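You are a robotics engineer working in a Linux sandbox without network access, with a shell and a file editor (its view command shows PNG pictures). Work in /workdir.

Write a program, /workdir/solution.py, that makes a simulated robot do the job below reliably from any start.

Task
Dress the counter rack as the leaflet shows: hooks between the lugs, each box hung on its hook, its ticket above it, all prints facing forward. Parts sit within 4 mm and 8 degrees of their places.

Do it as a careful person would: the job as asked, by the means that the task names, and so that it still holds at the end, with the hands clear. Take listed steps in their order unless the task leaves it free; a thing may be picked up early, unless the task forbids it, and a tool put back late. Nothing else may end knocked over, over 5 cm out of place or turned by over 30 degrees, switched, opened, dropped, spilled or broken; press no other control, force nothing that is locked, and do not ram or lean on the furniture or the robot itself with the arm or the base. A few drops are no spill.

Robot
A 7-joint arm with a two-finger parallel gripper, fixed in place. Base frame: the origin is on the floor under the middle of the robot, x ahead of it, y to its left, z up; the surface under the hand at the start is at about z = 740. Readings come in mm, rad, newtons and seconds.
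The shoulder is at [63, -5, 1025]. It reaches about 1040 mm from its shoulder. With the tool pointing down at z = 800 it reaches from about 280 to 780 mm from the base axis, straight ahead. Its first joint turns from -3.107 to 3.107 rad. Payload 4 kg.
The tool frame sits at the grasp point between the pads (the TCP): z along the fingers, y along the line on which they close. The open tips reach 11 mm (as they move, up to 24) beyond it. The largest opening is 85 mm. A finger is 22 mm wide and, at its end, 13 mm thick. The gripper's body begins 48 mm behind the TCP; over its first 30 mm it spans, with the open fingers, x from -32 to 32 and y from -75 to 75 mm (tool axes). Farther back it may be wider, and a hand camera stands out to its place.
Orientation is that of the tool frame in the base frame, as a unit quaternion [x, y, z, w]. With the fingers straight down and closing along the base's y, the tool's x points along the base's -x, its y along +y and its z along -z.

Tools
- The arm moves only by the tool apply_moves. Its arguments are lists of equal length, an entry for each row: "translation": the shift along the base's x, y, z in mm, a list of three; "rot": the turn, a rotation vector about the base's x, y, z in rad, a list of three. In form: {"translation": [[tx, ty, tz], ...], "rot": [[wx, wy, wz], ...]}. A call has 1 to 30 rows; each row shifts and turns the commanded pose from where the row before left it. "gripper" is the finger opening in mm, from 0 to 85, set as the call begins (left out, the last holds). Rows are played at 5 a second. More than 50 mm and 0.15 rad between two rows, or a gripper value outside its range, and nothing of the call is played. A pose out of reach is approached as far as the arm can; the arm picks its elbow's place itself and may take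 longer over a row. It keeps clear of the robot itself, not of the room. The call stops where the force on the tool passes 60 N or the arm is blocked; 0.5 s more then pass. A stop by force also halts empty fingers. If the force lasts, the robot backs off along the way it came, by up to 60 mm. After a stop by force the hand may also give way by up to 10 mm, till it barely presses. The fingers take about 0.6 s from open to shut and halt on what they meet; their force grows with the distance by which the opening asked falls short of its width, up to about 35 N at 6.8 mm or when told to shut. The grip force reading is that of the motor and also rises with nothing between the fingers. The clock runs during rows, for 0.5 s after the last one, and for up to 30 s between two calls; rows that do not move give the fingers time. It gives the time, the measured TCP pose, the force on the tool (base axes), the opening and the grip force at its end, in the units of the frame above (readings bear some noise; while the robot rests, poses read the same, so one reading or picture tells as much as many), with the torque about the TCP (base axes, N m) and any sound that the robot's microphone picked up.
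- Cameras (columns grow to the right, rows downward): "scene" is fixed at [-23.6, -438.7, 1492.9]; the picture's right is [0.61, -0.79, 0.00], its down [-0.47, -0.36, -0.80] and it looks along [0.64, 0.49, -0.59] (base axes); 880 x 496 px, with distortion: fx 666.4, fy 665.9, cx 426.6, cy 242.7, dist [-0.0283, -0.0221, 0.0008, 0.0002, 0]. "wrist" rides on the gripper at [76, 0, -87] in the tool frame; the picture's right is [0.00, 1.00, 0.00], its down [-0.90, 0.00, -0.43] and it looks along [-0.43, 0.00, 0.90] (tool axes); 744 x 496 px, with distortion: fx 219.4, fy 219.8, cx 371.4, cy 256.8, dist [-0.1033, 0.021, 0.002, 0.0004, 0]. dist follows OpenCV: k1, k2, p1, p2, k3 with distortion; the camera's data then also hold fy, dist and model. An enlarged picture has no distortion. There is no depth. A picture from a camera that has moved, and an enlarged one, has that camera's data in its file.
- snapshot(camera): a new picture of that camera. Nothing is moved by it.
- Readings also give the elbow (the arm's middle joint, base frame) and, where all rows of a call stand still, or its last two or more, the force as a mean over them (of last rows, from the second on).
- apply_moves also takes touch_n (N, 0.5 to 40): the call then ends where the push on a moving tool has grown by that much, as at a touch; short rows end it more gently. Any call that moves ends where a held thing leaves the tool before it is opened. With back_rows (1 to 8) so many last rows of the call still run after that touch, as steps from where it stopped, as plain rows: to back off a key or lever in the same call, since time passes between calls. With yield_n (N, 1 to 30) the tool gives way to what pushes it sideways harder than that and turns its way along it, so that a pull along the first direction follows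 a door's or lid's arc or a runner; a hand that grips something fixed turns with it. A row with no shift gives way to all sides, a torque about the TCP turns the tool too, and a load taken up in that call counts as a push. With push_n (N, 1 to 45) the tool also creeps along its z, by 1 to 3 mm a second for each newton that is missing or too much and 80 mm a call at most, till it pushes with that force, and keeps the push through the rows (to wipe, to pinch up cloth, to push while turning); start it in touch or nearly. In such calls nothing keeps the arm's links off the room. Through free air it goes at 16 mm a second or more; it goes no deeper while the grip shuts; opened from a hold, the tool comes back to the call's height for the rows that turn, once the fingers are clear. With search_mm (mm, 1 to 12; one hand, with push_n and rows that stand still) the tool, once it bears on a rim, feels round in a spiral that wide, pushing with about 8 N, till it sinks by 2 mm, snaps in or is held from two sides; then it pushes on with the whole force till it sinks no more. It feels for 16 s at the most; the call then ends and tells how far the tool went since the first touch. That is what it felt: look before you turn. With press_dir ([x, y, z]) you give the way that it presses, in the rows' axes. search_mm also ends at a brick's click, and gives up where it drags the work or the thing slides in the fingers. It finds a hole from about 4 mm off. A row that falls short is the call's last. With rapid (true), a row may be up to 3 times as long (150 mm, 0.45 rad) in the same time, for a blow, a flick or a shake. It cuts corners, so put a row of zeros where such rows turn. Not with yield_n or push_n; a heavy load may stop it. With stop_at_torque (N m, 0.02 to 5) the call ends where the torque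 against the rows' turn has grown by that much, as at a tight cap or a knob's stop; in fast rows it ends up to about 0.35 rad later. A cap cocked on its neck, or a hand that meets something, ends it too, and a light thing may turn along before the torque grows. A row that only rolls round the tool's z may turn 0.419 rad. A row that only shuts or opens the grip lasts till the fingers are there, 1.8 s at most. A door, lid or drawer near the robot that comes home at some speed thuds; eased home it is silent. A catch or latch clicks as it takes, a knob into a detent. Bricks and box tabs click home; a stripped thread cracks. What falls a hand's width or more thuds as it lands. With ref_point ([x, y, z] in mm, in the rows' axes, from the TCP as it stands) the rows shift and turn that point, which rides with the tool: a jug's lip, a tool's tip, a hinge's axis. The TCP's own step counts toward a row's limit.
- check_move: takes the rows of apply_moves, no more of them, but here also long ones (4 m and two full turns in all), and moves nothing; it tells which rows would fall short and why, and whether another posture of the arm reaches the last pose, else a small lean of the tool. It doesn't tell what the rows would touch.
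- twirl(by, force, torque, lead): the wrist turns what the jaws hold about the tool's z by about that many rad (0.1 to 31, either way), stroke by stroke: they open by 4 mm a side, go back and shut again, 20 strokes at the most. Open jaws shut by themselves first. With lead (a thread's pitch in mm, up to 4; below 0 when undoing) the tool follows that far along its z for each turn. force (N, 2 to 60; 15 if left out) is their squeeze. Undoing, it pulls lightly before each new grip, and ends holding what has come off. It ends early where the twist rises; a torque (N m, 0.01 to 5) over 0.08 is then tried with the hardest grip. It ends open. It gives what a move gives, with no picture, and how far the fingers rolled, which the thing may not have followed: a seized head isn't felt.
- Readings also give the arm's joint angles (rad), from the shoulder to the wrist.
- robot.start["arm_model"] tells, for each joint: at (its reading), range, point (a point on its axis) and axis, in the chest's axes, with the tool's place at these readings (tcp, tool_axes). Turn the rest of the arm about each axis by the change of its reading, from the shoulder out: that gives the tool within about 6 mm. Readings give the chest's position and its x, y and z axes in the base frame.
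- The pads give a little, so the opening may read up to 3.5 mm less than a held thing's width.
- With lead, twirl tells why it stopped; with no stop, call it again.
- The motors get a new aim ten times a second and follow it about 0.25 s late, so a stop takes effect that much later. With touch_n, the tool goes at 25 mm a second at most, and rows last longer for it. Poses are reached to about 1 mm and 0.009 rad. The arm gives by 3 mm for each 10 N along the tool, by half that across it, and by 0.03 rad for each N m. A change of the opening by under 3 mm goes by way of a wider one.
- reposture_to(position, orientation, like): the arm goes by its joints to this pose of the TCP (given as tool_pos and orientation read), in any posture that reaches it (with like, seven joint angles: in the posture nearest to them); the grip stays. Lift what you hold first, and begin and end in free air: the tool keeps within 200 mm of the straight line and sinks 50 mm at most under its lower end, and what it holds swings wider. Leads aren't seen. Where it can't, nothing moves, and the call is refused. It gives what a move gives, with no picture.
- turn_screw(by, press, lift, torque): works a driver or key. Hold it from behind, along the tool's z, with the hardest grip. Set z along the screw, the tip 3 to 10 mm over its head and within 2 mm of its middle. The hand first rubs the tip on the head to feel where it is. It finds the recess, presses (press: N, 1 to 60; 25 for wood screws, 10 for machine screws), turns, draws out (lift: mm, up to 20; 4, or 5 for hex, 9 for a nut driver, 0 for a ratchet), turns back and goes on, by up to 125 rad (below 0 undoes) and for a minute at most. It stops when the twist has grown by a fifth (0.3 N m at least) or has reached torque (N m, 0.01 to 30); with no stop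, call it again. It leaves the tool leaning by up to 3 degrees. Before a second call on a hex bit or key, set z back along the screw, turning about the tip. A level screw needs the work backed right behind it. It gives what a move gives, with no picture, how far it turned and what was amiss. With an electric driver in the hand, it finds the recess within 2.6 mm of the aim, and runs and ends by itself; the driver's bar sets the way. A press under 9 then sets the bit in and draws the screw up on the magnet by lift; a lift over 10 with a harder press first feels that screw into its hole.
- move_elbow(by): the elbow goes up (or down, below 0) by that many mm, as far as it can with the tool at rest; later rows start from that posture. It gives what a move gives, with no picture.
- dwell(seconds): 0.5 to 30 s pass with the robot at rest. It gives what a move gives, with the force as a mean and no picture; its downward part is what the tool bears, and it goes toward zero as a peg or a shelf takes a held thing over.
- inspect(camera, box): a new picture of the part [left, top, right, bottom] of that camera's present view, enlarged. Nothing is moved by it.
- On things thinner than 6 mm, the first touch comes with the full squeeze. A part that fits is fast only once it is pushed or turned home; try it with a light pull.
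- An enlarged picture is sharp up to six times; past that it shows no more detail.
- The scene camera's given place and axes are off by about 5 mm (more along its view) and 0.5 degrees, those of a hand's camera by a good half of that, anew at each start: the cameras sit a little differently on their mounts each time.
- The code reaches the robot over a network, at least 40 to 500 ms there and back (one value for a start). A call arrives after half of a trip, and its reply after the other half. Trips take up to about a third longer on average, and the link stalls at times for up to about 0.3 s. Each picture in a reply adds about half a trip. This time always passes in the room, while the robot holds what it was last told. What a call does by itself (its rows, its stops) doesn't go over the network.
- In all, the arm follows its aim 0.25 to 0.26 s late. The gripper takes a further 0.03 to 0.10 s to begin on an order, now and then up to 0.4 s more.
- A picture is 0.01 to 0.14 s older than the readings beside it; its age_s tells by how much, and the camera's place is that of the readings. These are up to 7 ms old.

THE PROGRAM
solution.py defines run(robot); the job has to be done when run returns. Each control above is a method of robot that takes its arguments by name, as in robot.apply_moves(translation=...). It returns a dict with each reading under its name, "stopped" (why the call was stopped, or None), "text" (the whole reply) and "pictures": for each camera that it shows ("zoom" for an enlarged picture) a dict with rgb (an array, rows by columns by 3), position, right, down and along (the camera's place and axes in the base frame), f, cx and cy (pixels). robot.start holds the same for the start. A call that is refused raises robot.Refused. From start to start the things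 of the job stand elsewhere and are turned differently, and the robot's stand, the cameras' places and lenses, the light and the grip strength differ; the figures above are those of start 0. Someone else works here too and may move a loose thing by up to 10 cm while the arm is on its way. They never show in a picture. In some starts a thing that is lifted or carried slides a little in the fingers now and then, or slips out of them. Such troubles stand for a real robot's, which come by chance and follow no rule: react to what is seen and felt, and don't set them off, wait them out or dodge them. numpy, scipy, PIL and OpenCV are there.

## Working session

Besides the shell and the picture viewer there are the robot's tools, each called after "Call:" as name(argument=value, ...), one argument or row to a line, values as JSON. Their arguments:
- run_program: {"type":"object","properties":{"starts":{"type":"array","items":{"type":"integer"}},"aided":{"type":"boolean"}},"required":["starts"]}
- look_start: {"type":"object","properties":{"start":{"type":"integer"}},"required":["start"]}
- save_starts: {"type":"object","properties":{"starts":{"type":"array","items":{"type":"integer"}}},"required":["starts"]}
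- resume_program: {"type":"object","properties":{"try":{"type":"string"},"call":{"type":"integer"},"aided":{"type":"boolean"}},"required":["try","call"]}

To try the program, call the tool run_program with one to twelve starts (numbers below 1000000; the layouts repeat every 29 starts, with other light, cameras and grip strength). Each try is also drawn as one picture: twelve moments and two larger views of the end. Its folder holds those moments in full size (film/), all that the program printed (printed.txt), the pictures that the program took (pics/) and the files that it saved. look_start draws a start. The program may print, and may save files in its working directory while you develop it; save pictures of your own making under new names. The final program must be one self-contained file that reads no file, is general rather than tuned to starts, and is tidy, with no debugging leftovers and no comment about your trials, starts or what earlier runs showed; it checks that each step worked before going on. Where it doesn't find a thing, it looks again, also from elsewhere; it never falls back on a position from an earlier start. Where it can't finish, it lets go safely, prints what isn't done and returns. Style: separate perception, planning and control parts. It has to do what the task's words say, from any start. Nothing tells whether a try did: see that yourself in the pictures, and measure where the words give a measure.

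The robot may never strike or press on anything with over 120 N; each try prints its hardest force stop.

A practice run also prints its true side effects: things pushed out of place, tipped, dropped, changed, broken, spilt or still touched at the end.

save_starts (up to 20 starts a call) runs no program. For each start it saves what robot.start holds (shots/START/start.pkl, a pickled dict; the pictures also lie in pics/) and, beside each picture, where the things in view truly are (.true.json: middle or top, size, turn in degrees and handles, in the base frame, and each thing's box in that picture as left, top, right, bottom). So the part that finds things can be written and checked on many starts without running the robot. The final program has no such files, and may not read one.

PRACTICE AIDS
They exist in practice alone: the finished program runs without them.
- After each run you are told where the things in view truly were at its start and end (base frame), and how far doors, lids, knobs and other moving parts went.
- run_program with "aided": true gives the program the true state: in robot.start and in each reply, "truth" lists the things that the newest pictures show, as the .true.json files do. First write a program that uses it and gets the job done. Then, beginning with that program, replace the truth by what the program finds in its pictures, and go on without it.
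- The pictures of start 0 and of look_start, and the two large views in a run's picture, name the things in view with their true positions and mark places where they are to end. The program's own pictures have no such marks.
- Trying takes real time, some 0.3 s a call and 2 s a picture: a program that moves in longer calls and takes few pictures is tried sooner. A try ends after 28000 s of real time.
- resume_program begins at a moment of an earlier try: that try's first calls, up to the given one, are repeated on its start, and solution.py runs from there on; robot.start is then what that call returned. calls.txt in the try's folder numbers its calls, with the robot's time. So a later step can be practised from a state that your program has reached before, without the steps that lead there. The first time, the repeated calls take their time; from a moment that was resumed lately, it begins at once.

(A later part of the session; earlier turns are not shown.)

Call:
run_program(
  starts=[0,6,9,21],
  aided=true,
)

```text
start 0: the program ran to its end; ended at 1559 s after 759 calls; force stops 0; side effects: none; picture: runs/023_start0/film.png
truly, at the start (base frame, mm): display hook middle [578.0, 370.0, 787.0], turned -86.0 degrees; crayon box middle [618.0, -196.0, 797.0], turned -47.0 degrees; hook ticket middle [733.0, -241.0, 770.0], turned -114.0 degrees; display hook middle [581.0, 316.0, 787.0], turned -86.0 degrees; chalk box middle [522.0, 117.0, 793.0], turned 42.0 degrees; hook ticket middle [763.0, -255.0, 770.0], turned -114.0 degrees; display hook middle [585.0, 262.0, 787.0], turned -86.0 degrees; paper clip box middle [448.0, -50.0, 784.0], turned -100.0 degrees; hook ticket middle [698.0, -226.0, 770.0], turned -114.0 degrees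; hook holder middle [600.0, 317.0, 768.0], turned -86.0 degrees; number two tile middle [480.0, 527.0, 776.0], turned -90.0 degrees; number one tile middle [552.0, 553.0, 776.0], turned -90.0 degrees; number five tile middle [480.0, 579.0, 776.0], turned -90.0 degrees; number nine tile middle [552.0, 605.0, 776.0], turned -90.0 degrees; number three tile middle [480.0, 631.0, 776.0], turned -90.0 degrees; tile holder middle [516.0, 605.0, 750.0], turned -90.0 degrees
truly, at the end (base frame, mm): display hook middle [659.0, 135.0, 915.0], turned -90.0 degrees; crayon box middle [655.0, 135.0, 849.0], turned -90.0 degrees; hook ticket middle [689.0, 135.0, 954.0], turned -90.0 degrees; display hook middle [659.0, -45.0, 915.0], turned -90.0 degrees; chalk box middle [655.0, 45.0, 853.0], turned -90.0 degrees; hook ticket middle [688.0, 45.0, 954.0], turned -90.0 degrees; display hook middle [659.0, 45.0, 915.0], turned -90.0 degrees; paper clip box middle [655.0, -45.0, 862.0], turned -90.0 degrees; hook ticket middle [688.0, -45.0, 954.0], turned -90.0 degrees; counter rack middle [669.0, 45.0, 835.0], turned -90.0 degrees
Looking again: a part slipped from the fingers
Looking again: a part slipped from the fingers
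Looking again: a part slipped from the fingers
A view is left out: no free route
Looking again: the red ticket is not as it was seen before
The rack is dressed.

start 6: the program ran to its end; ended at 1396 s after 681 calls; force stops 0; side effects: none; picture: runs/023_start6/film.png
truly, at the start (base frame, mm): display hook middle [261.0, 400.0, 787.0], turned -45.0 degrees; crayon box middle [566.0, 78.0, 797.0], turned -29.0 degrees; hook ticket middle [730.0, 85.0, 770.0], turned -35.0 degrees; display hook middle [299.0, 362.0, 787.0], turned -45.0 degrees; chalk box middle [374.0, 266.0, 793.0], turned 56.0 degrees; hook ticket middle [750.0, 112.0, 770.0], turned -35.0 degrees; display hook middle [337.0, 324.0, 787.0], turned -45.0 degrees; paper clip box middle [464.0, 222.0, 784.0], turned 176.0 degrees; hook ticket middle [708.0, 53.0, 770.0], turned -35.0 degrees; counter rack middle [582.0, 292.0, 835.0], turned -45.0 degrees; hook holder middle [312.0, 376.0, 768.0], turned -45.0 degrees
truly, at the end (base frame, mm): display hook middle [512.0, 349.0, 915.0], turned -45.0 degrees; crayon box middle [509.0, 345.0, 849.0], turned -45.0 degrees; hook ticket middle [533.0, 370.0, 954.0], turned -45.0 degrees; display hook middle [575.0, 286.0, 915.0], turned -45.0 degrees; chalk box middle [573.0, 284.0, 853.0], turned -45.0 degrees; hook ticket middle [596.0, 307.0, 954.0], turned -45.0 degrees; display hook middle [639.0, 223.0, 915.0], turned -45.0 degrees; paper clip box middle [635.0, 219.0, 862.0], turned -45.0 degrees; hook ticket middle [660.0, 243.0, 954.0], turned -45.0 degrees; counter rack middle [582.0, 292.0, 835.0], turned -45.0 degrees; hook holder middle [314.0, 377.0, 768.0], turned -46.0 degrees
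Looking again: a part slipped from the fingers
Looking again: a part slipped from the fingers
Looking again: a part slipped from the fingers
Looking again: a part slipped from the fingers
Looking again: a part slipped from the fingers
The rack is dressed.

start 9: the program ran to its end; ended at 1889 s after 770 calls; force stops 0; side effects: none; picture: runs/023_start9/film.png
truly, at the start (base frame, mm): display hook middle [171.0, 535.0, 787.0], turned -46.0 degrees; crayon box middle [494.0, 287.0, 797.0], turned -52.0 degrees; hook ticket middle [692.0, 375.0, 770.0], turned -71.0 degrees; display hook middle [208.0, 496.0, 787.0], turned -46.0 degrees; chalk box middle [334.0, 421.0, 793.0], turned -122.0 degrees; hook ticket middle [724.0, 386.0, 770.0], turned -71.0 degrees; display hook middle [246.0, 457.0, 787.0], turned -46.0 degrees; paper clip box middle [377.0, 378.0, 784.0], turned 89.0 degrees; hook ticket middle [656.0, 362.0, 770.0], turned -71.0 degrees
truly, at the end (base frame, mm): display hook middle [434.0, 498.0, 915.0], turned -45.0 degrees; crayon box middle [494.0, 287.0, 797.0], turned -52.0 degrees; hook ticket middle [693.0, 374.0, 770.0], turned -71.0 degrees; display hook middle [244.0, 597.0, 753.0], turned -124.0 degrees; chalk box middle [431.0, 495.0, 853.0], turned -45.0 degrees; hook ticket middle [455.0, 519.0, 954.0], turned -45.0 degrees; display hook middle [498.0, 434.0, 915.0], turned -45.0 degrees; paper clip box middle [494.0, 430.0, 862.0], turned -46.0 degrees; hook ticket middle [518.0, 454.0, 954.0], turned -45.0 degrees; hook holder middle [222.0, 509.0, 768.0], turned -47.0 degrees; counter rack middle [441.0, 505.0, 835.0], turned -45.0 degrees
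Looking again: a part slipped from the fingers
Looking again: out of sight or out of reach: left hook
Looking again: out of sight or out of reach: left hook
Looking again: out of sight or out of reach: left hook
Looking again: a part slipped from the fingers
Looking again: out of sight or out of reach: blue ticket
Looking again: out of sight or out of reach: blue ticket
Looking again: out of sight or out of reach: blue ticket
Not done: left hook, red box, red ticket, blue ticket

start 21: the program ran to its end; ended at 2874 s after 1240 calls; force stops 0; side effects: none; picture: runs/023_start21/film.png
truly, at the start (base frame, mm): display hook middle [656.0, 338.0, 787.0], turned -117.0 degrees; crayon box middle [641.0, -4.0, 797.0], turned -71.0 degrees; hook ticket middle [747.0, -129.0, 770.0], turned -112.0 degrees; display hook middle [632.0, 289.0, 787.0], turned -117.0 degrees; chalk box middle [640.0, 113.0, 793.0], turned 179.0 degrees; hook ticket middle [778.0, -141.0, 770.0], turned -112.0 degrees; display hook middle [608.0, 241.0, 787.0], turned -117.0 degrees; paper clip box middle [702.0, 3.0, 784.0], turned -61.0 degrees; hook ticket middle [711.0, -114.0, 770.0], turned -112.0 degrees; ticket holder middle [746.0, -128.0, 749.0], turned -112.0 degrees
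truly, at the end (base frame, mm): display hook middle [809.0, 5.0, 915.0], turned -90.0 degrees; crayon box middle [804.0, 185.0, 849.0], turned -90.0 degrees; hook ticket middle [803.0, 187.0, 907.0], turned -91.0 degrees; display hook middle [809.0, 185.0, 915.0], turned -90.0 degrees; chalk box middle [802.0, 95.0, 853.0], turned -90.0 degrees; hook ticket middle [839.0, 96.0, 954.0], turned -90.0 degrees; display hook middle [809.0, 95.0, 915.0], turned -90.0 degrees; paper clip box middle [802.0, 5.0, 862.0], turned -90.0 degrees; hook ticket middle [839.0, 5.0, 954.0], turned -90.0 degrees; hook holder middle [650.0, 280.0, 768.0], turned -116.0 degrees; counter rack middle [819.0, 95.0, 835.0], turned -90.0 degrees; ticket holder middle [745.0, -130.0, 749.0], turned -112.0 degrees
Looking again: a part slipped from the fingers
Looking again: a part slipped from the fingers
Looking again: out of sight or out of reach: red ticket
Looking again: out of sight or out of reach: red ticket
Looking again: out of sight or out of reach: red ticket
Looking again: out of sight or out of reach: red box
Looking again: out of sight or out of reach: red box
Looking again: out of sight or out of reach: red box
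Not done: red box, red ticket
```

```bash
cd /workdir; for s in 0 6 9 21; do echo == $s; grep -E "DROP|LOST|NO GRIP|TROUBLE|^END|^PART" runs/023_start$s/log.txt | cut -c1-150 | grep -vE "PART.*(down \[ ?-?0\.0?[0-9]? +-?0\.0?[0-9]? +-1\. +\] [xy].(0|11|23).? tip [^R]*$)" | uniq; done
```

```text
== 0
DROP right hook [-274.  -78.   99.] yaw 4 down [ 0.01 -0.01 -1.  ]
      LOST t=213.6 at [-274.5  -78.1  109.4] miss [0. 0. 0.] 0.000 F [-0.1 -0.3 -0.1] gap 0.0  
TROUBLE a part slipped from the fingers
PART blue box [  95. -244.   62.] yaw -10 down [-0.  0. -1.] x+11+ tip [  0.    2.  -31.8] 
DROP blue box [  96. -246.  212.] yaw -10 down [ 0.   -0.01 -1.  ]
      LOST t=399.2 at [  95.5 -246.6  200.3] miss [0. 0. 0.] 0.000 F [-0.1 -0.9  0.4] gap 0.1  
TROUBLE a part slipped from the fingers
PART blue box [ 132. -160.   11.] yaw -9 down [-0.  1.  0.] x+68+ tip [  0.    5.9 -28.8] REST [  60. -200.   62.] yaw 90 down [-0. -0. -1.]
PART blue box [  60. -198.   62.] yaw 90 down [-0.  0. -1.] x+23+ tip [  0.    3.8 -31.2] 
PART green box [ -72. -169.   80.] yaw 132 down [-0. -0. -1.] x+23+ tip [  0.    3.8 -31.2] 
PART red box [241. -73.  88.] yaw 43 down [-0. -0. -1.] x+23+ tip [  0.    3.8 -31.2] 
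DROP red ticket [287.  38. 162.] yaw -24 down [-0.    0.05 -1.  ]
      LOST t=782.0 at [286.4  37.  190.1] miss [0. 0. 0.] 0.000 F [ 0.1  1.  -0.3] gap 0.0  
TROUBLE a part slipped from the fingers
PART red ticket [292.  46.  25.] yaw -27 down [-0.09  0.89 -0.44] x+79+ tip [ 0.   3.9 19.2] 
TROUBLE the red ticket is not as it was seen before
PART red ticket [292.  45.  27.] yaw -25 down [-0.03  0.89 -0.45] x+79+ tip [ 0.   2.9 19.4] 
END 1558.8 real 1811 [('right hook', 2), ('blue box', 3), ('red ticket', 3)]
== 6
DROP right hook [-73. -36. 226.] yaw 0 down [-0. -0. -1.]
      LOST t=162.2 at [-76.  -35.9 237.9] miss [0. 0. 0.] 0.000 F [ 0.  -0.1  0.2] gap 0.2  
TROUBLE a part slipped from the fingers
PART right hook [-18. -38.  20.] yaw -26 down [ 1.    0.   -0.01] y+23- tip [-3.9  0.  -3.8] 
PART green box [-129. -189.   80.] yaw 101 down [-0. -0. -1.] x+23+ tip [  0.    3.8 -31.2] 
      LOST t=478.1 at [  1.6 -85.5 138.5] miss [0. 0. 0.] 0.000 F [ 0.4 -0.5  0.2] gap 0.0  stopped in row 7: the held thing left the tool; the comman
TROUBLE a part slipped from the fingers
PART blue box [ -35. -157.   62.] yaw -139 down [-0. -0. -1.] y-11- tip [ -0.8   0.  -28.9] REST [-280.   -0.   62.] yaw 45 down [-0. -0. -1.]
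DROP blue box [-280.    0.  211.] yaw 45 down [-0.  0. -1.]
      LOST t=668.9 at [-277.3    2.6  206.4] miss [0. 0. 0.] 0.000 F [ 0.7 -0.1  0.2] gap 0.0  
TROUBLE a part slipped from the fingers
PART green box [  -7. -179.   11.] yaw -8 down [ 0. -1.  0.] x-79- tip [ -0.   -7.8 -23.6] REST [ 260. -200.   80.] yaw -180 down [-0. -0. -1.]
PART red box [ 140. -185.   88.] yaw 16 down [ 0.  0. -1.] x+23+ tip [  0.    3.8 -31.2] 
PART green box [ 260. -200.   80.] yaw -180 down [-0. -0. -1.] x+11+ tip [  0.    2.  -31.8] 
PART blue box [-280.   -1.   62.] yaw 46 down [-0. -0. -1.] x+23+ tip [  0.    3.8 -31.2] 
      LOST t=963.7 at [-278.    -3.5  260.5] miss [0. 0. 0.] 0.000 F [-0.4 -0.3  3.6] gap 0.1  stopped in row 8: the held thing left the tool; the com
TROUBLE a part slipped from the fingers
PART blue box [-279.   -1.   62.] yaw 46 down [-0. -0. -1.] x+23+ tip [  0.    3.8 -31.2] 
DROP blue ticket [ 258. -103.  165.] yaw 10 down [ 0.   -0.05 -1.  ]
      LOST t=1085.3 at [ 259.  -107.2  191. ] miss [0. 0. 0.] 0.000 F [-0.7 -0.2  0.7] gap 0.0  
TROUBLE a part slipped from the fingers
PART blue ticket [ 257. -101.   19.] yaw 9 down [ 0.    0.1  -0.99] x+23+ tip [0.  4.2 9.8] 
END 1395.6 real 1642 [('right hook', 2), ('green box', 3), ('blue box', 3), ('blue ticket', 2)]
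== 9
DROP left hook [-139.  -63.  228.] yaw -1 down [ 0.01  0.   -1.  ]
      LOST t=202.6 at [-134.4  -63.1  240. ] miss [0. 0. 0.] 0.000 F [-0.4  0.1  0.1] gap 0.2  
TROUBLE a part slipped from the fingers
NO GRIP left hook [-212.  -64.   12.] yaw -82 down [-1.   -0.02 -0.  ]
TROUBLE out of sight or out of reach: left hook
NO GRIP left hook [-212.  -64.   12.] yaw 174 down [-1.    0.    0.01]
TROUBLE out of sight or out of reach: left hook
NO GRIP left hook [-212.  -64.   12.] yaw 163 down [-1.    0.01  0.02]
TROUBLE out of sight or out of reach: left hook
PART blue box [  44. -157.   62.] yaw 134 down [-0.  0. -1.] x+11+ tip [  0.    2.  -31.8] 
PART green box [ -17. -157.   80.] yaw -76 down [ 0. -0. -1.] x+23+ tip [  0.    3.8 -31.2] 
DROP blue ticket [ 90.  -2. 286.] yaw -0 down [-0.   -0.05 -1.  ]
      LOST t=648.5 at [ 90.3  -6.6 313.5] miss [0. 0. 0.] 0.000 F [-0.8 -0.2 -1.5] gap 0.1  
TROUBLE a part slipped from the fingers
NO GRIP blue ticket False
TROUBLE out of sight or out of reach: blue ticket
NO GRIP blue ticket [ 500. -274.   -2.] yaw -96 down [ 0.12 -0.99 -0.1 ]
TROUBLE out of sight or out of reach: blue ticket
NO GRIP blue ticket False
TROUBLE out of sight or out of reach: blue ticket
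END 1888.5 real 2003 [('left hook', 10), ('red box', 0), ('red ticket', 0), ('blue ticket', 10)]
== 21
DROP middle hook [-133. -205.  188.] yaw -27 down [-0.01 -0.02 -1.  ]
      LOST t=124.5 at [-136.7 -212.8  219.9] miss [0. 0. 0.] 0.000 F [-0.3 -0.6  0.1] gap 0.0  
TROUBLE a part slipped from the fingers
PART left hook [-180. -180.   56.] yaw -27 down [-0.   -0.02 -1.  ] x+34+ tip [0.  0.  8.5] 
PART red box [  99. -200.   88.] yaw 18 down [ 0. -0. -1.] x+23+ tip [  0.    3.8 -31.2] 
PART green box [ -17. -201.   80.] yaw -91 down [ 0. -0. -1.] x+23+ tip [  0.    3.8 -31.2] 
PART blue box [  93. -139.   62.] yaw 30 down [-0. -0. -1.] x+23+ tip [  0.    3.8 -31.2] 
DROP blue box [  93. -140.   77.] yaw 29 down [ 0.01  0.   -1.  ]
PART red ticket [223. -95.  18.] yaw -22 down [ 0.    0.05 -1.  ] x+34+ tip [ 0.   6.1 10.9] 
DROP red ticket [-90.  -6. 238.] yaw 0 down [-0.01  0.02 -1.  ]
      LOST t=653.0 at [-89.4  -9.4 264.6] miss [0. 0. 0.] 0.000 F [-0.2 -0.5 -1.2] gap 0.0  
TROUBLE a part slipped from the fingers
NO GRIP red ticket False
TROUBLE out of sight or out of reach: red ticket
NO GRIP red ticket False
TROUBLE out of sight or out of reach: red ticket
NO GRIP red ticket False
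TROUBLE out of sight or out of reach: red ticket
NO GRIP red box False
TROUBLE out of sight or out of reach: red box
NO GRIP red box False
TROUBLE out of sight or out of reach: red box
NO GRIP red box False
TROUBLE out of sight or out of reach: red box
END 2874.2 real 3199 [('middle hook', 2), ('red box', 10), ('red ticket', 10)]
```

View /workdir/runs/023_start9/film.png

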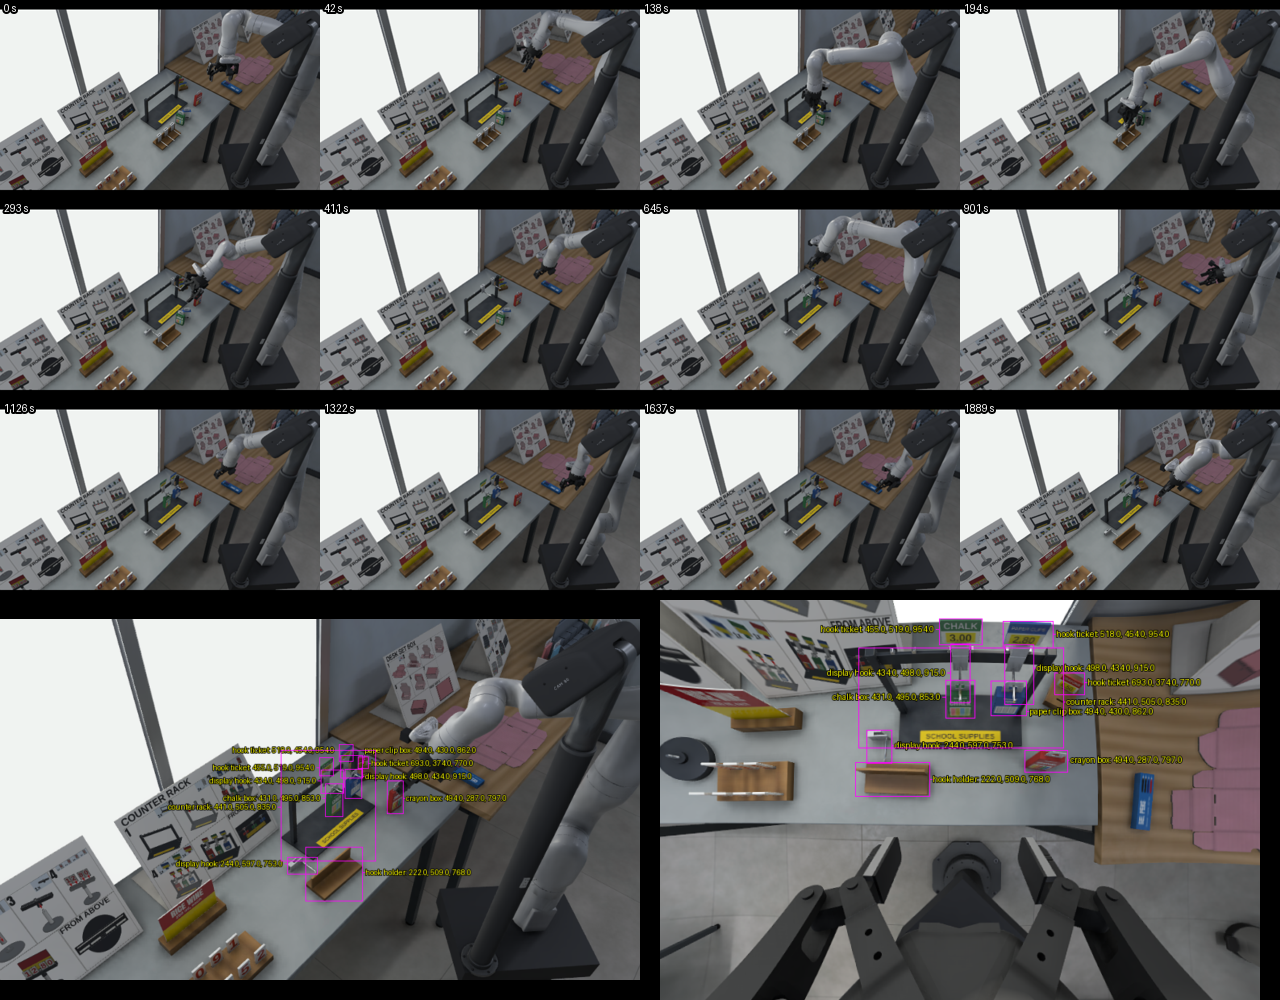

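```bash
cd /workdir && wc -l src/* && cat src/o_job.py
```

```text
   151 src/a_geom.py
   236 src/b_shapes.py
   277 src/c_fit.py
   143 src/d_find.py
    90 src/e_scene.py
    94 src/k_arm.py
   221 src/l_plan.py
   156 src/m_control.py
   238 src/n_lookout.py
   272 src/o_job.py
    61 src/z_dev.py
  1939 total


# ======================================================================================
# Control: handling the parts
# ======================================================================================

class Handler:
    """Picks parts up and puts them on the rack.  `hand` is the held part's pose in the tool frame."""

    def __init__(self, pilot, lookout):
        self.pilot, self.lookout = pilot, lookout
        self.arm, self.scene, self.planner = pilot.arm, pilot.scene, pilot.planner
        self.part = self.hand = self.width = None

    def tool_for(self, place):
        return place @ inverse(self.hand)

    def carry(self, places, proceed=lambda: True):
        tools = [self.tool_for(place) for place in places]
        return self.pilot.travel(tools + [tools[-1] @ pose(STAND_OFF * DOWN)], proceed)

    def hold(self, hand):
        self.hand = between_pads(hand, self.part.shape)
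        self.arm.width, self.arm.load = self.width, placed(self.part.shape.blocks, self.hand)

    def pick(self, part, transfer):
        arm, scene = self.arm, self.scene
        grasp, lifted = part.place @ transfer.tool, scene.way_out(part)[0] @ transfer.tool
        self.pilot.travel([grasp @ pose(STAND_OFF * DOWN), grasp, lifted])
        arm.grip(self.planner.opening(transfer.width, grasp, scene.obstacles(part)))
        self.lookout.confirm(part)
        grasp = part.place @ transfer.tool
        arm.go(grasp @ pose(50 * DOWN), speed=60.0)
        try:
            if not arm.feel(grasp, speed=25.0) and apart(arm.tool, grasp)[0] > 4:
                raise Trouble(f"something is in the way of the {part.name}")
            self.lookout.confirm(part)
            self.close_on(part, transfer)
        except Trouble:
            arm.move(arm.tool @ pose(STAND_OFF * DOWN), speed=60.0)
            raise
        way = [self.tool_for(place @ inverse(part.place) @ arm.tool @ self.hand) for place in scene.way_out(part)]
        part.lose()
        arm.go(*way[-2::-1], speed=40.0)
        self.measure()

    def close_on(self, part, transfer):
        arm, grasp = self.arm, part.place @ transfer.tool
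        opening, flat = arm.gap, part.kind == "ticket" and abs(part.place[2, 1]) > 0.95
        if apart(arm.tool, grasp)[0] > 0.8 and not arm.stopped:
            arm.feel(grasp, speed=10.0)
        if flat:
            arm.grip(transfer.width + 6)
            arm.feel(shifted(grasp, 5 * DOWN), speed=6.0)
        hand = inverse(arm.tool) @ part.place
        arm.grip(0, **({"push_n": 2.0, "press_dir": DOWN.tolist()} if flat else {}))
        arm.grip(0)
        if abs(arm.gap - transfer.width) > 4:
            arm.grip(opening)
            part.lose()
            raise Trouble(f"the fingers did not close on the {part.name}")
        self.part, self.width = part, transfer.width
        self.hold(hand)

    def measure(self, hook=None):
        """See how the part sits in the hand now and, in the same picture, where the hook for it is."""
        arm, part, scene = self.arm, self.part, self.scene
        points = apply(arm.tool @ self.hand, corners_of(part.shape.blocks))
        view = arm.picture(points if hook is None else np.vstack([points, hook.blocks()[0].corners()]))
        shape, fits = part.shape.pinched(inverse(self.hand), self.width), []
        for sigma in ((0.4, 1.0, 5.0, 0.04, 0.012, 0.012), (0.4, 6.0, 8.0, 0.2, 0.02, 0.02)):
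            guess = Guess(view.tool @ self.hand, pad_frame(view.tool, self.width), sigma)
            fits.append(refine(shape, [view], guess, scene.blocks()))
            show(part, [view], fits[-1], guess.place, "held")  # DEV
            if fits[-1].worth > 1.4:
                break
        fit = max(fits, key=lambda fit: fit.worth)
        if not fit.sure:
            raise Trouble(f"the {part.name} sits oddly in the fingers")
        self.hold(inverse(view.tool) @ fit.place)
        if hook is not None:
            place = scene.dipped(hook) if scene.boxes[hook.seat].done else hook.place
            fit = self.lookout.fit(hook, [view], place, 0.7, 0.15, 0.008, 0.008, placed(arm.load, view.tool))
            hook.place = fit.place if fit.sure else place

    def height_over(self, place):
        return (inverse(place) @ self.arm.tool @ self.hand)[2, 3]

    def hang_hook(self, aside):
        """Lower the hook over the bar, with its long front plate as a guide; true once it is felt to rest there."""
        arm, goal = self.arm, self.scene.goal(self.part) @ pose(aside)
        by_the_sides = self.width == HEAD_WIDTH
        arm.settle(self.tool_for(goal @ pose((0, -1.5, PLATE + 6))), 0.8)
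        if not arm.feel(self.tool_for(goal @ pose((0, -1.5, 26)))):
            return False
        arm.settle(self.tool_for(goal @ pose((0, 0, 24))))
        touched = not arm.feel(self.tool_for(goal @ pose(7 * DOWN)), speed=10.0, force=6.0)
        log("  HOOK height", self.height_over(goal), touched)  # DEV
        return touched and self.height_over(goal) < (9.0 if by_the_sides else 3.0)

    def hang_box(self, aside):
        """Pass the box's tab along the prong and lower it; true if nothing stopped it."""
        tools = [self.tool_for(place @ pose(np.take(aside, (0, 2, 1)) * 2)) for place in self.scene.way_in(self.part)]
        self.arm.settle(tools[0], 1.0)
        if not self.arm.feel(*tools[1:-1]):
            return False
        self.arm.feel(self.tool_for(self.scene.way_in(self.part)[-1] @ pose(1.5 * DOWN)), speed=8.0)
        return True

    def slot_ticket(self, aside):
        """Lower the ticket's tongue into the hook's slot and set it down against the slot's front wall,
        where it cannot tip forward, and toward its place along the bar; true once it is down."""
        arm, slot = self.arm, self.scene.way_in(self.part)[-1]
        goal = slot @ pose(0.7 * np.array(aside))
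        arm.settle(self.tool_for(goal @ pose((TONGUE + 4) * UP)), 0.4)
        arm.feel(self.tool_for(goal @ pose(3 * UP)), speed=8.0)
        log("  TICKET height", self.height_over(goal))  # DEV
        if self.height_over(goal) > 8.0:
            return False
        along = np.clip((inverse(slot) @ self.scene.goal(self.part))[0, 3], -0.7, 0.7)
        goal = slot @ pose((along, -1.0, 0), 0.03 * LEFT)
        arm.go(self.tool_for(goal @ pose(3 * UP)), speed=10.0)
        arm.feel(self.tool_for(goal @ pose(2.5 * DOWN)), speed=8.0)
        log("  TICKET down", self.height_over(goal), self.scene.rack[:3, :3].T @ arm.reply["contact_force"])  # DEV
        return self.height_over(goal) < 2.0

    def put_on_rack(self):
        part, scene = self.part, self.scene
        put = {"hook": self.hang_hook, "box": self.hang_box, "ticket": self.slot_ticket}[part.kind]
        if not self.carry(scene.way_in(part), self.lookout.rack_stands):
            self.lookout.find_rack()
            self.carry(scene.way_in(part))
        for aside in ((0, 0, 0), (0, 0, 0), (1.5, 0, 0), (-1.5, 0, 0), (0, -1, 0), (0, 1, 0)):
            self.measure(None if part.kind == "hook" else scene.hooks[part.seat])
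            if put(aside):
                return self.lookout.check(part, self.let_go())
            self.arm.go(self.tool_for(scene.way_in(part)[0]), speed=30.0)
        raise Trouble(f"the {part.name} does not go into its place")

    def set_down(self, way):
        """Put the held part down on the table, by feel.  A ticket falls over there and has to be sought."""
        part, rest = self.part, way[-1]
        self.carry([shifted(rest, 45 * UP), shifted(rest, 3 * UP)])
        self.arm.feel(self.tool_for(shifted(rest, (2 if part.kind == "ticket" else 8) * DOWN)), speed=15.0)
        part.place = self.let_go()
        if part.kind == "ticket":
            part.lose()
        else:
            self.lookout.confirm(part)

    def let_go(self):
        """Open the fingers and draw the hand back.  Gives the place at which the part was let go."""
        arm, place = self.arm, self.arm.tool @ self.hand
        arm.grip(self.planner.opening(self.width, arm.tool, self.scene.obstacles()))
        self.part.last_seen, self.part = place, None
        arm.go(arm.tool @ pose(STAND_OFF * DOWN), speed=60.0)
        return place

    def free_hand(self):
        """After trouble: set down what is still in the fingers, or note where it was lost."""
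        arm, part = self.arm, self.part
        if part is None:
            return
        try:
            if arm.gap > 1.5:
                self.set_down(self.planner.put_down(part, inverse(self.hand), self.width))
        finally:
            if self.part is not None:
                part.last_seen, self.part = arm.tool @ self.hand, None
                if arm.gap > 1.5:
                    arm.feel(shifted(arm.tool, (arm.tool[2, 3] - TABLE_Z) * DOWN), speed=25.0)
                    arm.grip(arm.gap + OPENINGS[0])
                    arm.move(arm.tool @ pose(STAND_OFF * DOWN), speed=60.0)


# ======================================================================================
# The job
# ======================================================================================

MOST_TRIES = 9


class Job:
    def __init__(self, robot):
        self.scene = Scene()
        self.pilot = Pilot(Arm(robot), self.scene)
        self.lookout = Lookout(self.pilot)
        self.handler = Handler(self.pilot, self.lookout)
        watch(self)  # DEV

    def due(self):
        """The parts of the leaflet's next step (hooks, boxes, tickets), the least tried and nearest first."""
        scene, shoulder = self.scene, self.pilot.arm.kinematics.shoulder
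        for parts in (scene.hooks, scene.boxes, scene.tickets):
            parts = [part for part in parts if not part.done and part.tries < MOST_TRIES
                     and (part.kind == "hook" or scene.hooks[part.seat].done)]
            if parts:
                return sorted(parts, key=lambda part: (
                    part.tries // 3, np.inf if part.place is None else np.linalg.norm(part.middle() - shoulder)))
        return []

    def choose(self, parts):
        """The first of these parts that is in sight and can be gripped, and its next move."""
        for part in parts:
            transfer = None if part.place is None else self.pilot.planner.transfer(part)
            if transfer is not None:
                part.tries += 1
                return part, transfer
            log("NO GRIP", part.name, part.place is not None and where(self.scene, part.place))  # DEV
        for part in parts:
            part.tries += 3
        raise Trouble("out of sight or out of reach: " + ", ".join(part.name for part in parts))

    def handle(self, part, transfer):
        log("PART", part.name, where(self.scene, part.place), describe(transfer))  # DEV
        self.handler.pick(part, transfer)
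        if transfer.rest:
            self.handler.set_down(transfer.rest)
        else:
            self.handler.put_on_rack()

    def recover(self, part):
        """Free the hand and look anew, at the rack too if a part was lost right at its place."""
        with contextlib.suppress(Trouble):
            self.handler.free_hand()
        with contextlib.suppress(Trouble):
            if part is not None and part.place is None and apart(part.last_seen, self.scene.goal(part))[0] < 50:
                last_seen = part.last_seen
                self.lookout.judge(part, self.lookout.front_views([part]), self.scene.goal(part))
                part.last_seen = last_seen
            self.lookout.survey()

    def work(self):
        self.lookout.find_rack()
        self.lookout.survey()
        for _ in range(3):
            while parts := self.due():
                part = None
                try:
                    part, transfer = self.choose(parts)
                    self.handle(part, transfer)
                    if part.place is None:
                        self.lookout.survey()
                except Trouble as trouble:
                    print(f"Looking again: {trouble}")
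                    log("TROUBLE", trouble)  # DEV
                    self.recover(part)
            with contextlib.suppress(Trouble):
                self.lookout.check_rack()
            if not self.due():
                break

    def finish(self):
        """Leave the hand empty and clear of the rack, and tell what is not done."""
        with contextlib.suppress(Trouble):
            self.handler.free_hand()
        with contextlib.suppress(Trouble):
            if self.scene.rack is not None:
                self.lookout.stand_back()
        undone = [part.name for part in self.scene.parts if not part.done]
        print("Not done: " + ", ".join(undone) if undone else "The rack is dressed.")


def run(robot):
    job = Job(robot)
    try:
        job.work()
    except Trouble as trouble:
        print(f"Giving up: {trouble}")
    finally:
        job.finish()
        report(job)  # DEV
```

```bash
cd /workdir && cat src/n_lookout.py src/e_scene.py
```

```text
# ======================================================================================
# Control: looking for things, and looking whether they are where they should be
# ======================================================================================

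LIKELY = 0.42               # the least score of a search that is worth a closer look


class Lookout:
    def __init__(self, pilot):
        self.pilot, self.arm, self.scene = pilot, pilot.arm, pilot.scene

    @property
    def ahead(self):
        """The heading from the rack's front toward its back."""
        return bearing(self.scene.rack[:3, 1])

    def stand_back(self):
        self.pilot.face(apply(self.scene.rack, [(0, -110, 0)]), self.ahead, 0.3, 460.0)

    def _overviews(self):
        """Pictures of the whole table, from both cameras and with the arm in various places."""
        for heading in (None, 0.0, 0.8, -0.8, 1.5, -1.5):
            if heading is not None:
                spot = pose(TABLE_Z * UP, heading * UP) @ pose(560 * RIGHT)
                yield from self.pilot.look(apply(spot, grid((-450, 450), (-450, 450), [0])), [heading], 0.3, 520.0)
            yield View(self.arm.robot.snapshot(camera="scene")["pictures"]["scene"])

    def find_rack(self):
        """Find the rack, and with it the hand camera's true place.  What hangs on the rack goes with it."""
        scene, before, rack = self.scene, self.scene.rack, Thing("rack", RACK, "yellow")
        label_rest = [pose(-np.mean(LABEL[2:]) * BACK)]
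        table = ground(pose(TABLE_Z * UP), (-1000, 1000, -1000, 1000), 10.0, [])
        for overview in self._overviews():
            fits = search(rack, label_rest, [overview], table, step=10.0)
            log("RACK", [round(float(f.score), 2) for f in fits])  # DEV
            if not fits or fits[0].score < LIKELY:
                continue
            scene.move_rack(pose([*fits[0].place[:2, 3], TABLE_Z], bearing(fits[0].place[:3, 0]) * UP))
            points = apply(scene.rack, [(x, y, z) for x in (-135, 135) for y, z in ((-90, 0), (0, LUG_TOP))])
            views = self.pilot.look(points, self.ahead + np.array([-1.4, 0, 1.4]), 0.1, 290.0, margin=20.0)
            if len(views) > 1:
                place, correction, support = calibrate(views, scene.rack, scene.taken())
                log("CALIB", place.tolist(), correction[:3, 3], turn_between(np.eye(4), correction) * 1000, support)  # DEV
                if support > (0.8 if before is None else 0.65):
                    scene.move_rack(place)
                    if before is None:
                        scene.table, self.arm.correction = place, correction
                    return
            scene.move_rack(before)
        raise Trouble("the rack was not found")

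    def rack_stands(self, views=None):
        """Whether the rack is still where it was, as seen in these views or from where the hand is.
        If it is, its place is sharpened."""
        scene = self.scene
        views = views or [self.pilot.look_here(corners_of(placed(RACK.blocks, scene.rack)))]
        fit = refine(RACK, views, about(scene.rack, RACK, 2.0, 0.2, 0.001, 0.01), scene.taken())
        log(f"  RACK again {fit.score:.2f} {fit.support:.2f}", rel(scene.rack, fit.place), rack_error(views, fit.place))  # DEV
        if not fit.sure or apart(fit.place, scene.rack)[0] > 2.5:
            return False
        x, y, _ = (inverse(scene.rack) @ fit.place)[:3, 3]
        scene.rack = scene.rack @ nudge(0.3 * np.array([x, y, 0, 0, 0, turn_between(scene.rack, fit.place)[2]]))
        return True

    def _tiles(self, y, slant):
        table = self.scene.table
        tiles = [apply(table, grid((x - 190, x + 190), (y - 195, y + 195), [0])) for x in (-300, -150, 0, 150, 280)]
        nearer_first = 1 if apply(inverse(table), self.arm.tool[:3, 3])[0] < 0 else -1
        views = [view for tile in tiles[::nearer_first]
                 for view in self.pilot.look(tile, [bearing(table[:3, 1])], slant, 430.0)]
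        if len(views) < 3:
            raise Trouble("the table cannot be looked over")
        self.arm.grey = np.median([plain_grey(view.rgb) for view in views], axis=0)
        for view in views:
            view.grey = self.arm.grey
        return views

    def _ticket_views(self):
        """A picture along the ticket holder, in which the tickets show their faces."""
        holder = self.scene.holders[1]
        if holder.place is None or all(ticket.done for ticket in self.scene.tickets):
            return []
        along = holder.place[:3, 1] * np.sign(holder.place[:3, 1] @ self.scene.table[:3, 1])
        return self.pilot.look(corners_of(holder.blocks()), [bearing(along)], 0.5, 340.0, holder, 45.0)

    def fit(self, thing, views, place, slide=2.0, sink=0.4, lean=0.02, turn=0.03, blockers=()):
        """The thing's fit near a place, in those of the views that show it."""
        views, others = showing(views, apply(place, thing.shape.middle), -30) or views, self.scene.blocks(thing)
        guess = about(place, thing.shape, slide, sink, lean, turn)
        fit = refine(thing.shape, views, guess, others + list(blockers), (2.5, 1.0) if slide > 1 else (1.0,))
        if thing.kind != "hook":
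            fit = fit._replace(place=levelled(fit.place, thing.shape, others))
        show(thing, views, fit, place)  # DEV
        return fit

    def survey(self):
        """Look over the table: check what is known and seek what is not."""
        scene = self.scene
        if self.arm.gap < 80:
            self.stand_back()
            self.arm.grip(85)
        views = self._tiles(-95, 0.3)
        if not self.rack_stands(views):
            self.find_rack()
        self._recheck(scene.boxes + scene.holders + scene.hooks, views)
        self._seek_all(scene.boxes + scene.holders, views)
        views += self._ticket_views()
        self._recheck(scene.tickets, views)
        self._seek_all(scene.tickets + scene.hooks, views)
        for elsewhere in ((90, 0.3), (-60, 0.75)):
            if any(part.place is None and part.tries < MOST_TRIES for part in scene.parts):
                self._seek_all(scene.things, self._tiles(*elsewhere))

    def _recheck(self, things, views):
        for thing in things:
            if thing.place is not None and not thing.done and showing(views, thing.middle()):
                fit = self.fit(thing, views, thing.place)
                thing.place = fit.place
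                if not fit.sure:
                    thing.lose()

    def _searches(self, thing):
        """Where to seek a thing, likeliest first: rests, and a frame with an area in it."""
        scene = self.scene
        holder = {"hook": scene.holders[0], "ticket": scene.holders[1]}.get(thing.kind)
        if holder is not None and holder.place is not None:
            area = (-80, 80, -5, 5) if thing.kind == "hook" else (-5, 5, -50, 50)
            yield thing.laid_out, pose(holder.place[:3, 3], bearing(holder.place[:3, 0]) * UP), area
        elif thing.last_seen is None or thing.kind in ("box", "holder"):
            yield thing.laid_out, scene.table, FREE_TABLE
        if thing.fallen and thing.last_seen is not None:
            x, y, _ = apply(inverse(scene.table) @ thing.last_seen, thing.shape.middle)
            yield thing.fallen, scene.table, (x - 160, x + 160, y - 160, y + 160)
        if thing.fallen:
            yield thing.fallen, scene.table, np.add(FREE_TABLE, (-60, 150, 0, 0))

    def _seek_all(self, things, views):
        for thing in things:
            if thing.place is None and thing.tries < MOST_TRIES:
                thing.place = self._seek(thing, views)

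    def _seek(self, thing, views):
        scene, best = self.scene, Fit(None, 0.0, 0.0)
        for rests, frame, area in self._searches(thing):
            loose = rests is thing.fallen
            points = ground(frame, area, 5.0, scene.blocks(thing) if loose else [])
            fits = search(thing, rests, views, points, scene.blocks(thing), scene.taken(thing))
            log("SEEK", thing.name, loose, [(round(float(f.score), 2), where(scene, f.place)) for f in fits])  # DEV
            for rough in (fit for fit in fits[:3] if fit.score > LIKELY):
                fit = None if loose else self._right_way_round(thing, self.fit(thing, views, rough.place), views)
                if fit is None or fit.worth < 1.4:
                    fit = self._look_closely(thing, rough.place, loose)
                best = max(best, fit, key=lambda fit: fit.worth)
                if best.worth > 1.35:
                    return best.place
        return best.place if best.sure else None

    def _right_way_round(self, thing, fit, views):
        """For a box, the fit with its print on the side where the views show it; None if they do not tell."""
        vote = print_ahead(thing, fit.place, views, self.scene.blocks(thing)) if thing.kind == "box" else 1.0
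        if abs(vote) < 0.6:
            return None
        return fit if vote > 0 else self.fit(thing, views, fit.place @ pose(turn=np.pi * UP))

    def _look_closely(self, thing, place, loose):
        """A thing's fit near a place, from two close views, and from more if a box's print does not show."""
        scene, middle, broad = self.scene, apply(place, thing.shape.middle), place[:3, 1]
        heading = bearing(middle - self.arm.kinematics.shoulder)
        if thing.kind == "box" and abs(broad[2]) < 0.6:
            heading += wrap(2 * (bearing(broad) - heading)) / 2
        points = apply(place, corners_of(thing.shape.blocks))
        views = self.pilot.look(points, [heading - 0.5, heading + 0.5], 0.55, 320.0, thing, 25.0)
        if loose and views:
            spot = ground(pose([*middle[:2], TABLE_Z]), (-24, 24, -24, 24), 4.0, scene.blocks(thing))
            fits = search(thing, thing.fallen, views, spot, scene.blocks(thing), scene.taken(thing), step=4.0)
            fits = [self.fit(thing, views, fit.place, 1.5, 1.5, 0.05, 0.05) for fit in fits[:3]]
        else:
            fits = [self.fit(thing, views, place)] if views else []
        fit = max(fits, key=lambda fit: fit.worth + fit.score, default=Fit(place, 0.0, 0.0))
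        for turned in (0, np.pi):
            if fit.sure and self._right_way_round(thing, fit, views) is None:
                views += self.pilot.look(points, [bearing(fit.place[:3, 1]) + turned], 0.8, 290.0, thing, 25.0)
        return self._right_way_round(thing, fit, views) or fit

    def confirm(self, part):
        """Check from where the hand is that a part has not moved, and sharpen its place.
        A view in which the part is hidden tells nothing."""
        view, others = self.pilot.look_here(corners_of(part.blocks()), 14.0), self.scene.blocks(part)
        edges = apply(part.place, part.shape.edges_seen(apply(inverse(part.place), view.eye))[0])
        if view.sees(edges, others).mean() < 0.25:
            return
        fit = self.fit(part, [view], part.place)
        if not fit.sure or apart(fit.place, part.place)[0] > 6:
            part.lose()
            raise Trouble(f"the {part.name} is not as it was seen before")
        part.place = fit.place
        if part.kind == "box" and print_ahead(part, fit.place, [view], others) < -0.35:
            part.place = fit.place @ pose(turn=np.pi * UP)
            raise Trouble(f"the {part.name} has its print on the other side")

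    def front_views(self, parts):
        points = np.vstack([apply(self.scene.goal(part), corners_of(part.shape.blocks)) for part in parts])
        return self.pilot.look(points, [self.ahead - 0.5, self.ahead + 0.5], 0.8, 290.0, margin=15.0)

    def judge(self, part, views, place):
        """Find a part near a place on the rack and note whether it sits as it should."""
        if not views:
            return
        fit = self.fit(part, views, place, 2.5, 1.5, 0.06, 0.04)
        if fit.worth < 1.4 and part.kind == "box":
            fit = max(fit, self.fit(part, views, place, 12.0, 4.0, 0.08, 0.15), key=lambda fit: fit.worth)
        if fit.worth < 1.8 and part.kind == "ticket":
            tipped = self.scene.goal(part) @ pose(2.5 * FRONT, 0.12 * RIGHT)
            fit = max(fit, self.fit(part, views, tipped, 1.5, 1.0, 0.04, 0.03), key=lambda fit: fit.worth + fit.score)
        part.place = (self._right_way_round(part, fit, views) or fit).place
        part.done = self.scene.misfit(part) < (1.0 if part.done else 0.95)
        log("  JUDGE", part.name, f"{fit.score:.2f} misfit {self.scene.misfit(part):.2f}", rel(self.scene.goal(part), part.place))  # DEV
        if not fit.sure:
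            part.lose()

    def check(self, part, place):
        """Judge a part that was let go on the rack: from where the hand is and, in doubt, from the front."""
        self.judge(part, [self.pilot.look_here(apply(place, corners_of(part.shape.blocks)), 14.0)], place)
        if not part.done and (part.place is None or part.kind != "ticket"):
            self.judge(part, self.front_views([part]), place)

    def check_rack(self):
        """Judge all that is on the rack, from the front."""
        self.stand_back()
        if not self.rack_stands():
            self.find_rack()
        for seat in range(3):
            parts = [part for part in self.scene.parts if part.seat == seat and part.done]
            views = self.front_views(parts) if parts else []
            for part in parts:
                self.judge(part, views, part.place)


# ======================================================================================
# What is known of the table, and where the parts belong
# ======================================================================================

class Scene:
    """`rack` is the rack's place; `table` is where it first stood, and the rest of the room is known from there."""

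    def __init__(self):
        self.rack = self.table = None
        self.hooks = [a_hook(f"{side} hook") for side in ("left", "middle", "right")]
        self.boxes, self.tickets = [a_box(colour) for colour in ORDER], [a_ticket(colour) for colour in ORDER]
        self.holders = holders()
        self.parts = self.hooks + self.boxes + self.tickets
        self.things = self.boxes + self.holders + self.tickets + self.hooks
        for index, part in enumerate(self.parts):
            part.seat = index % 3

    def move_rack(self, place):
        """Note a new place of the rack; what is on it goes with it."""
        for part in self.parts:
            if part.done:
                part.place = place @ inverse(self.rack) @ part.place
        self.rack = place

    def blocks(self, *but):
        """The blocks of the rack and of all known things but these."""
        rack = [] if self.rack is None else placed(RACK.blocks, self.rack)
        return rack + [block for thing in self.things if thing not in but for block in thing.blocks()]

    def taken(self, *but):
        """The blocks of the known parts but these."""
        return [block for part in self.parts if part not in but for block in part.blocks()]

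    def obstacles(self, *but):
        """Those blocks, and the table with what else stands on and around it: the leaflet, the things at
        its left end, the next table and the wall."""
        if self.rack is None:
            return [Block((-2000, -2000, 0), (2000, 2000, TABLE_Z + 270))]
        left, right, front, back = FREE_TABLE
        room = [Block((-1500, front - 100, -200), (1500, back + 100, 0)),
                Block((-1200, 0, 0), (-125, 200, 285), pose((0, 58, 0), (-0.3, 0, 0))),
                Block((-1200, front, 0), (left - 10, back, 150)), Block((right + 20, front, 0), (1200, back, 40)),
                Block((-1500, back, 0), (1500, back + 100, 1200))]
        return self.blocks(*but) + placed(room, self.rack if self.table is None else self.table)

    def seat(self, index):
        return self.rack @ pose(((index - 1) * PITCH, 0, BAR_TOP))

    def goal(self, part):
        """Where the leaflet has this part."""
        below = PRONG_Z - HANGS_BELOW - HOOK_DIP * HANGS_AHEAD
        offset = {"hook": (0, 0, 0), "box": (0, -HANGS_AHEAD, below), "ticket": (0, 0, HEAD_TOP)}[part.kind]
        return self.seat(part.seat) @ pose(offset)

    def dipped(self, hook):
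        """Where a hook on the bar is once its box has tipped it forward."""
        along = (inverse(self.goal(hook)) @ hook.place)[0, 3]
        return self.goal(hook) @ pose((along, -0.7, 0.15), HOOK_DIP * RIGHT)

    def way_in(self, part):
        """The places through which a part passes onto the rack."""
        if part.kind == "hook":
            return [self.goal(part) @ pose(height * UP) for height in (PLATE + 10, PLATE / 2, 0)]
        hook = self.hooks[part.seat].place
        if part.kind == "ticket":
            return [hook @ pose((0, 0, HEAD_TOP + height)) for height in (TONGUE + 10, 0)]
        slips_back = 2.5
        prong = [PRONG_TIP + 15 * FRONT, PRONG_TIP, (0, PRONG_BEND + 2, PRONG_Z), (0, -HANGS_AHEAD - slips_back, PRONG_Z)]
        places = [pose(apply(hook, point) + HOLE_MIDDLE * DOWN, self.rack[:3, :3]) for point in prong]
        return places + [shifted(places[-1], (HANGS_BELOW - HOLE_MIDDLE) * DOWN)]

    def way_out(self, part):
        """The places through which a part came to where it is; it leaves through them backwards."""
        if part.kind == "box" and self.hooks[part.seat].done and apart(part.place, self.goal(part))[0] < 35:
            way = [pose(place[:3, 3], part.place[:3, :3]) for place in self.way_in(part)[:3]]
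            return way + [shifted(part.place, 5 * UP), part.place]
        hung = part.kind != "box" and part.place[2, 2] > 0.9
        lift = 15 if not hung else PLATE + 10 if part.kind == "hook" else TONGUE + 10
        return [shifted(part.place, lift * UP), part.place]

    def misfit(self, part):
        """How far a part is from its place, as a share of what is allowed.  A ticket's place goes with its hook."""
        corners, goal = corners_of(part.shape.blocks), self.goal(part)
        middle, turned = (corners.min(axis=0) + corners.max(axis=0)) / 2, apart(part.place, goal)[1]
        if part.kind == "ticket" and self.hooks[part.seat].done:
            goal = self.way_in(part)[-1]
        off = np.linalg.norm(apply(part.place, middle) - apply(goal, middle))
        return max(off / MOST_OFF[part.kind], turned / MOST_TURNED)
```

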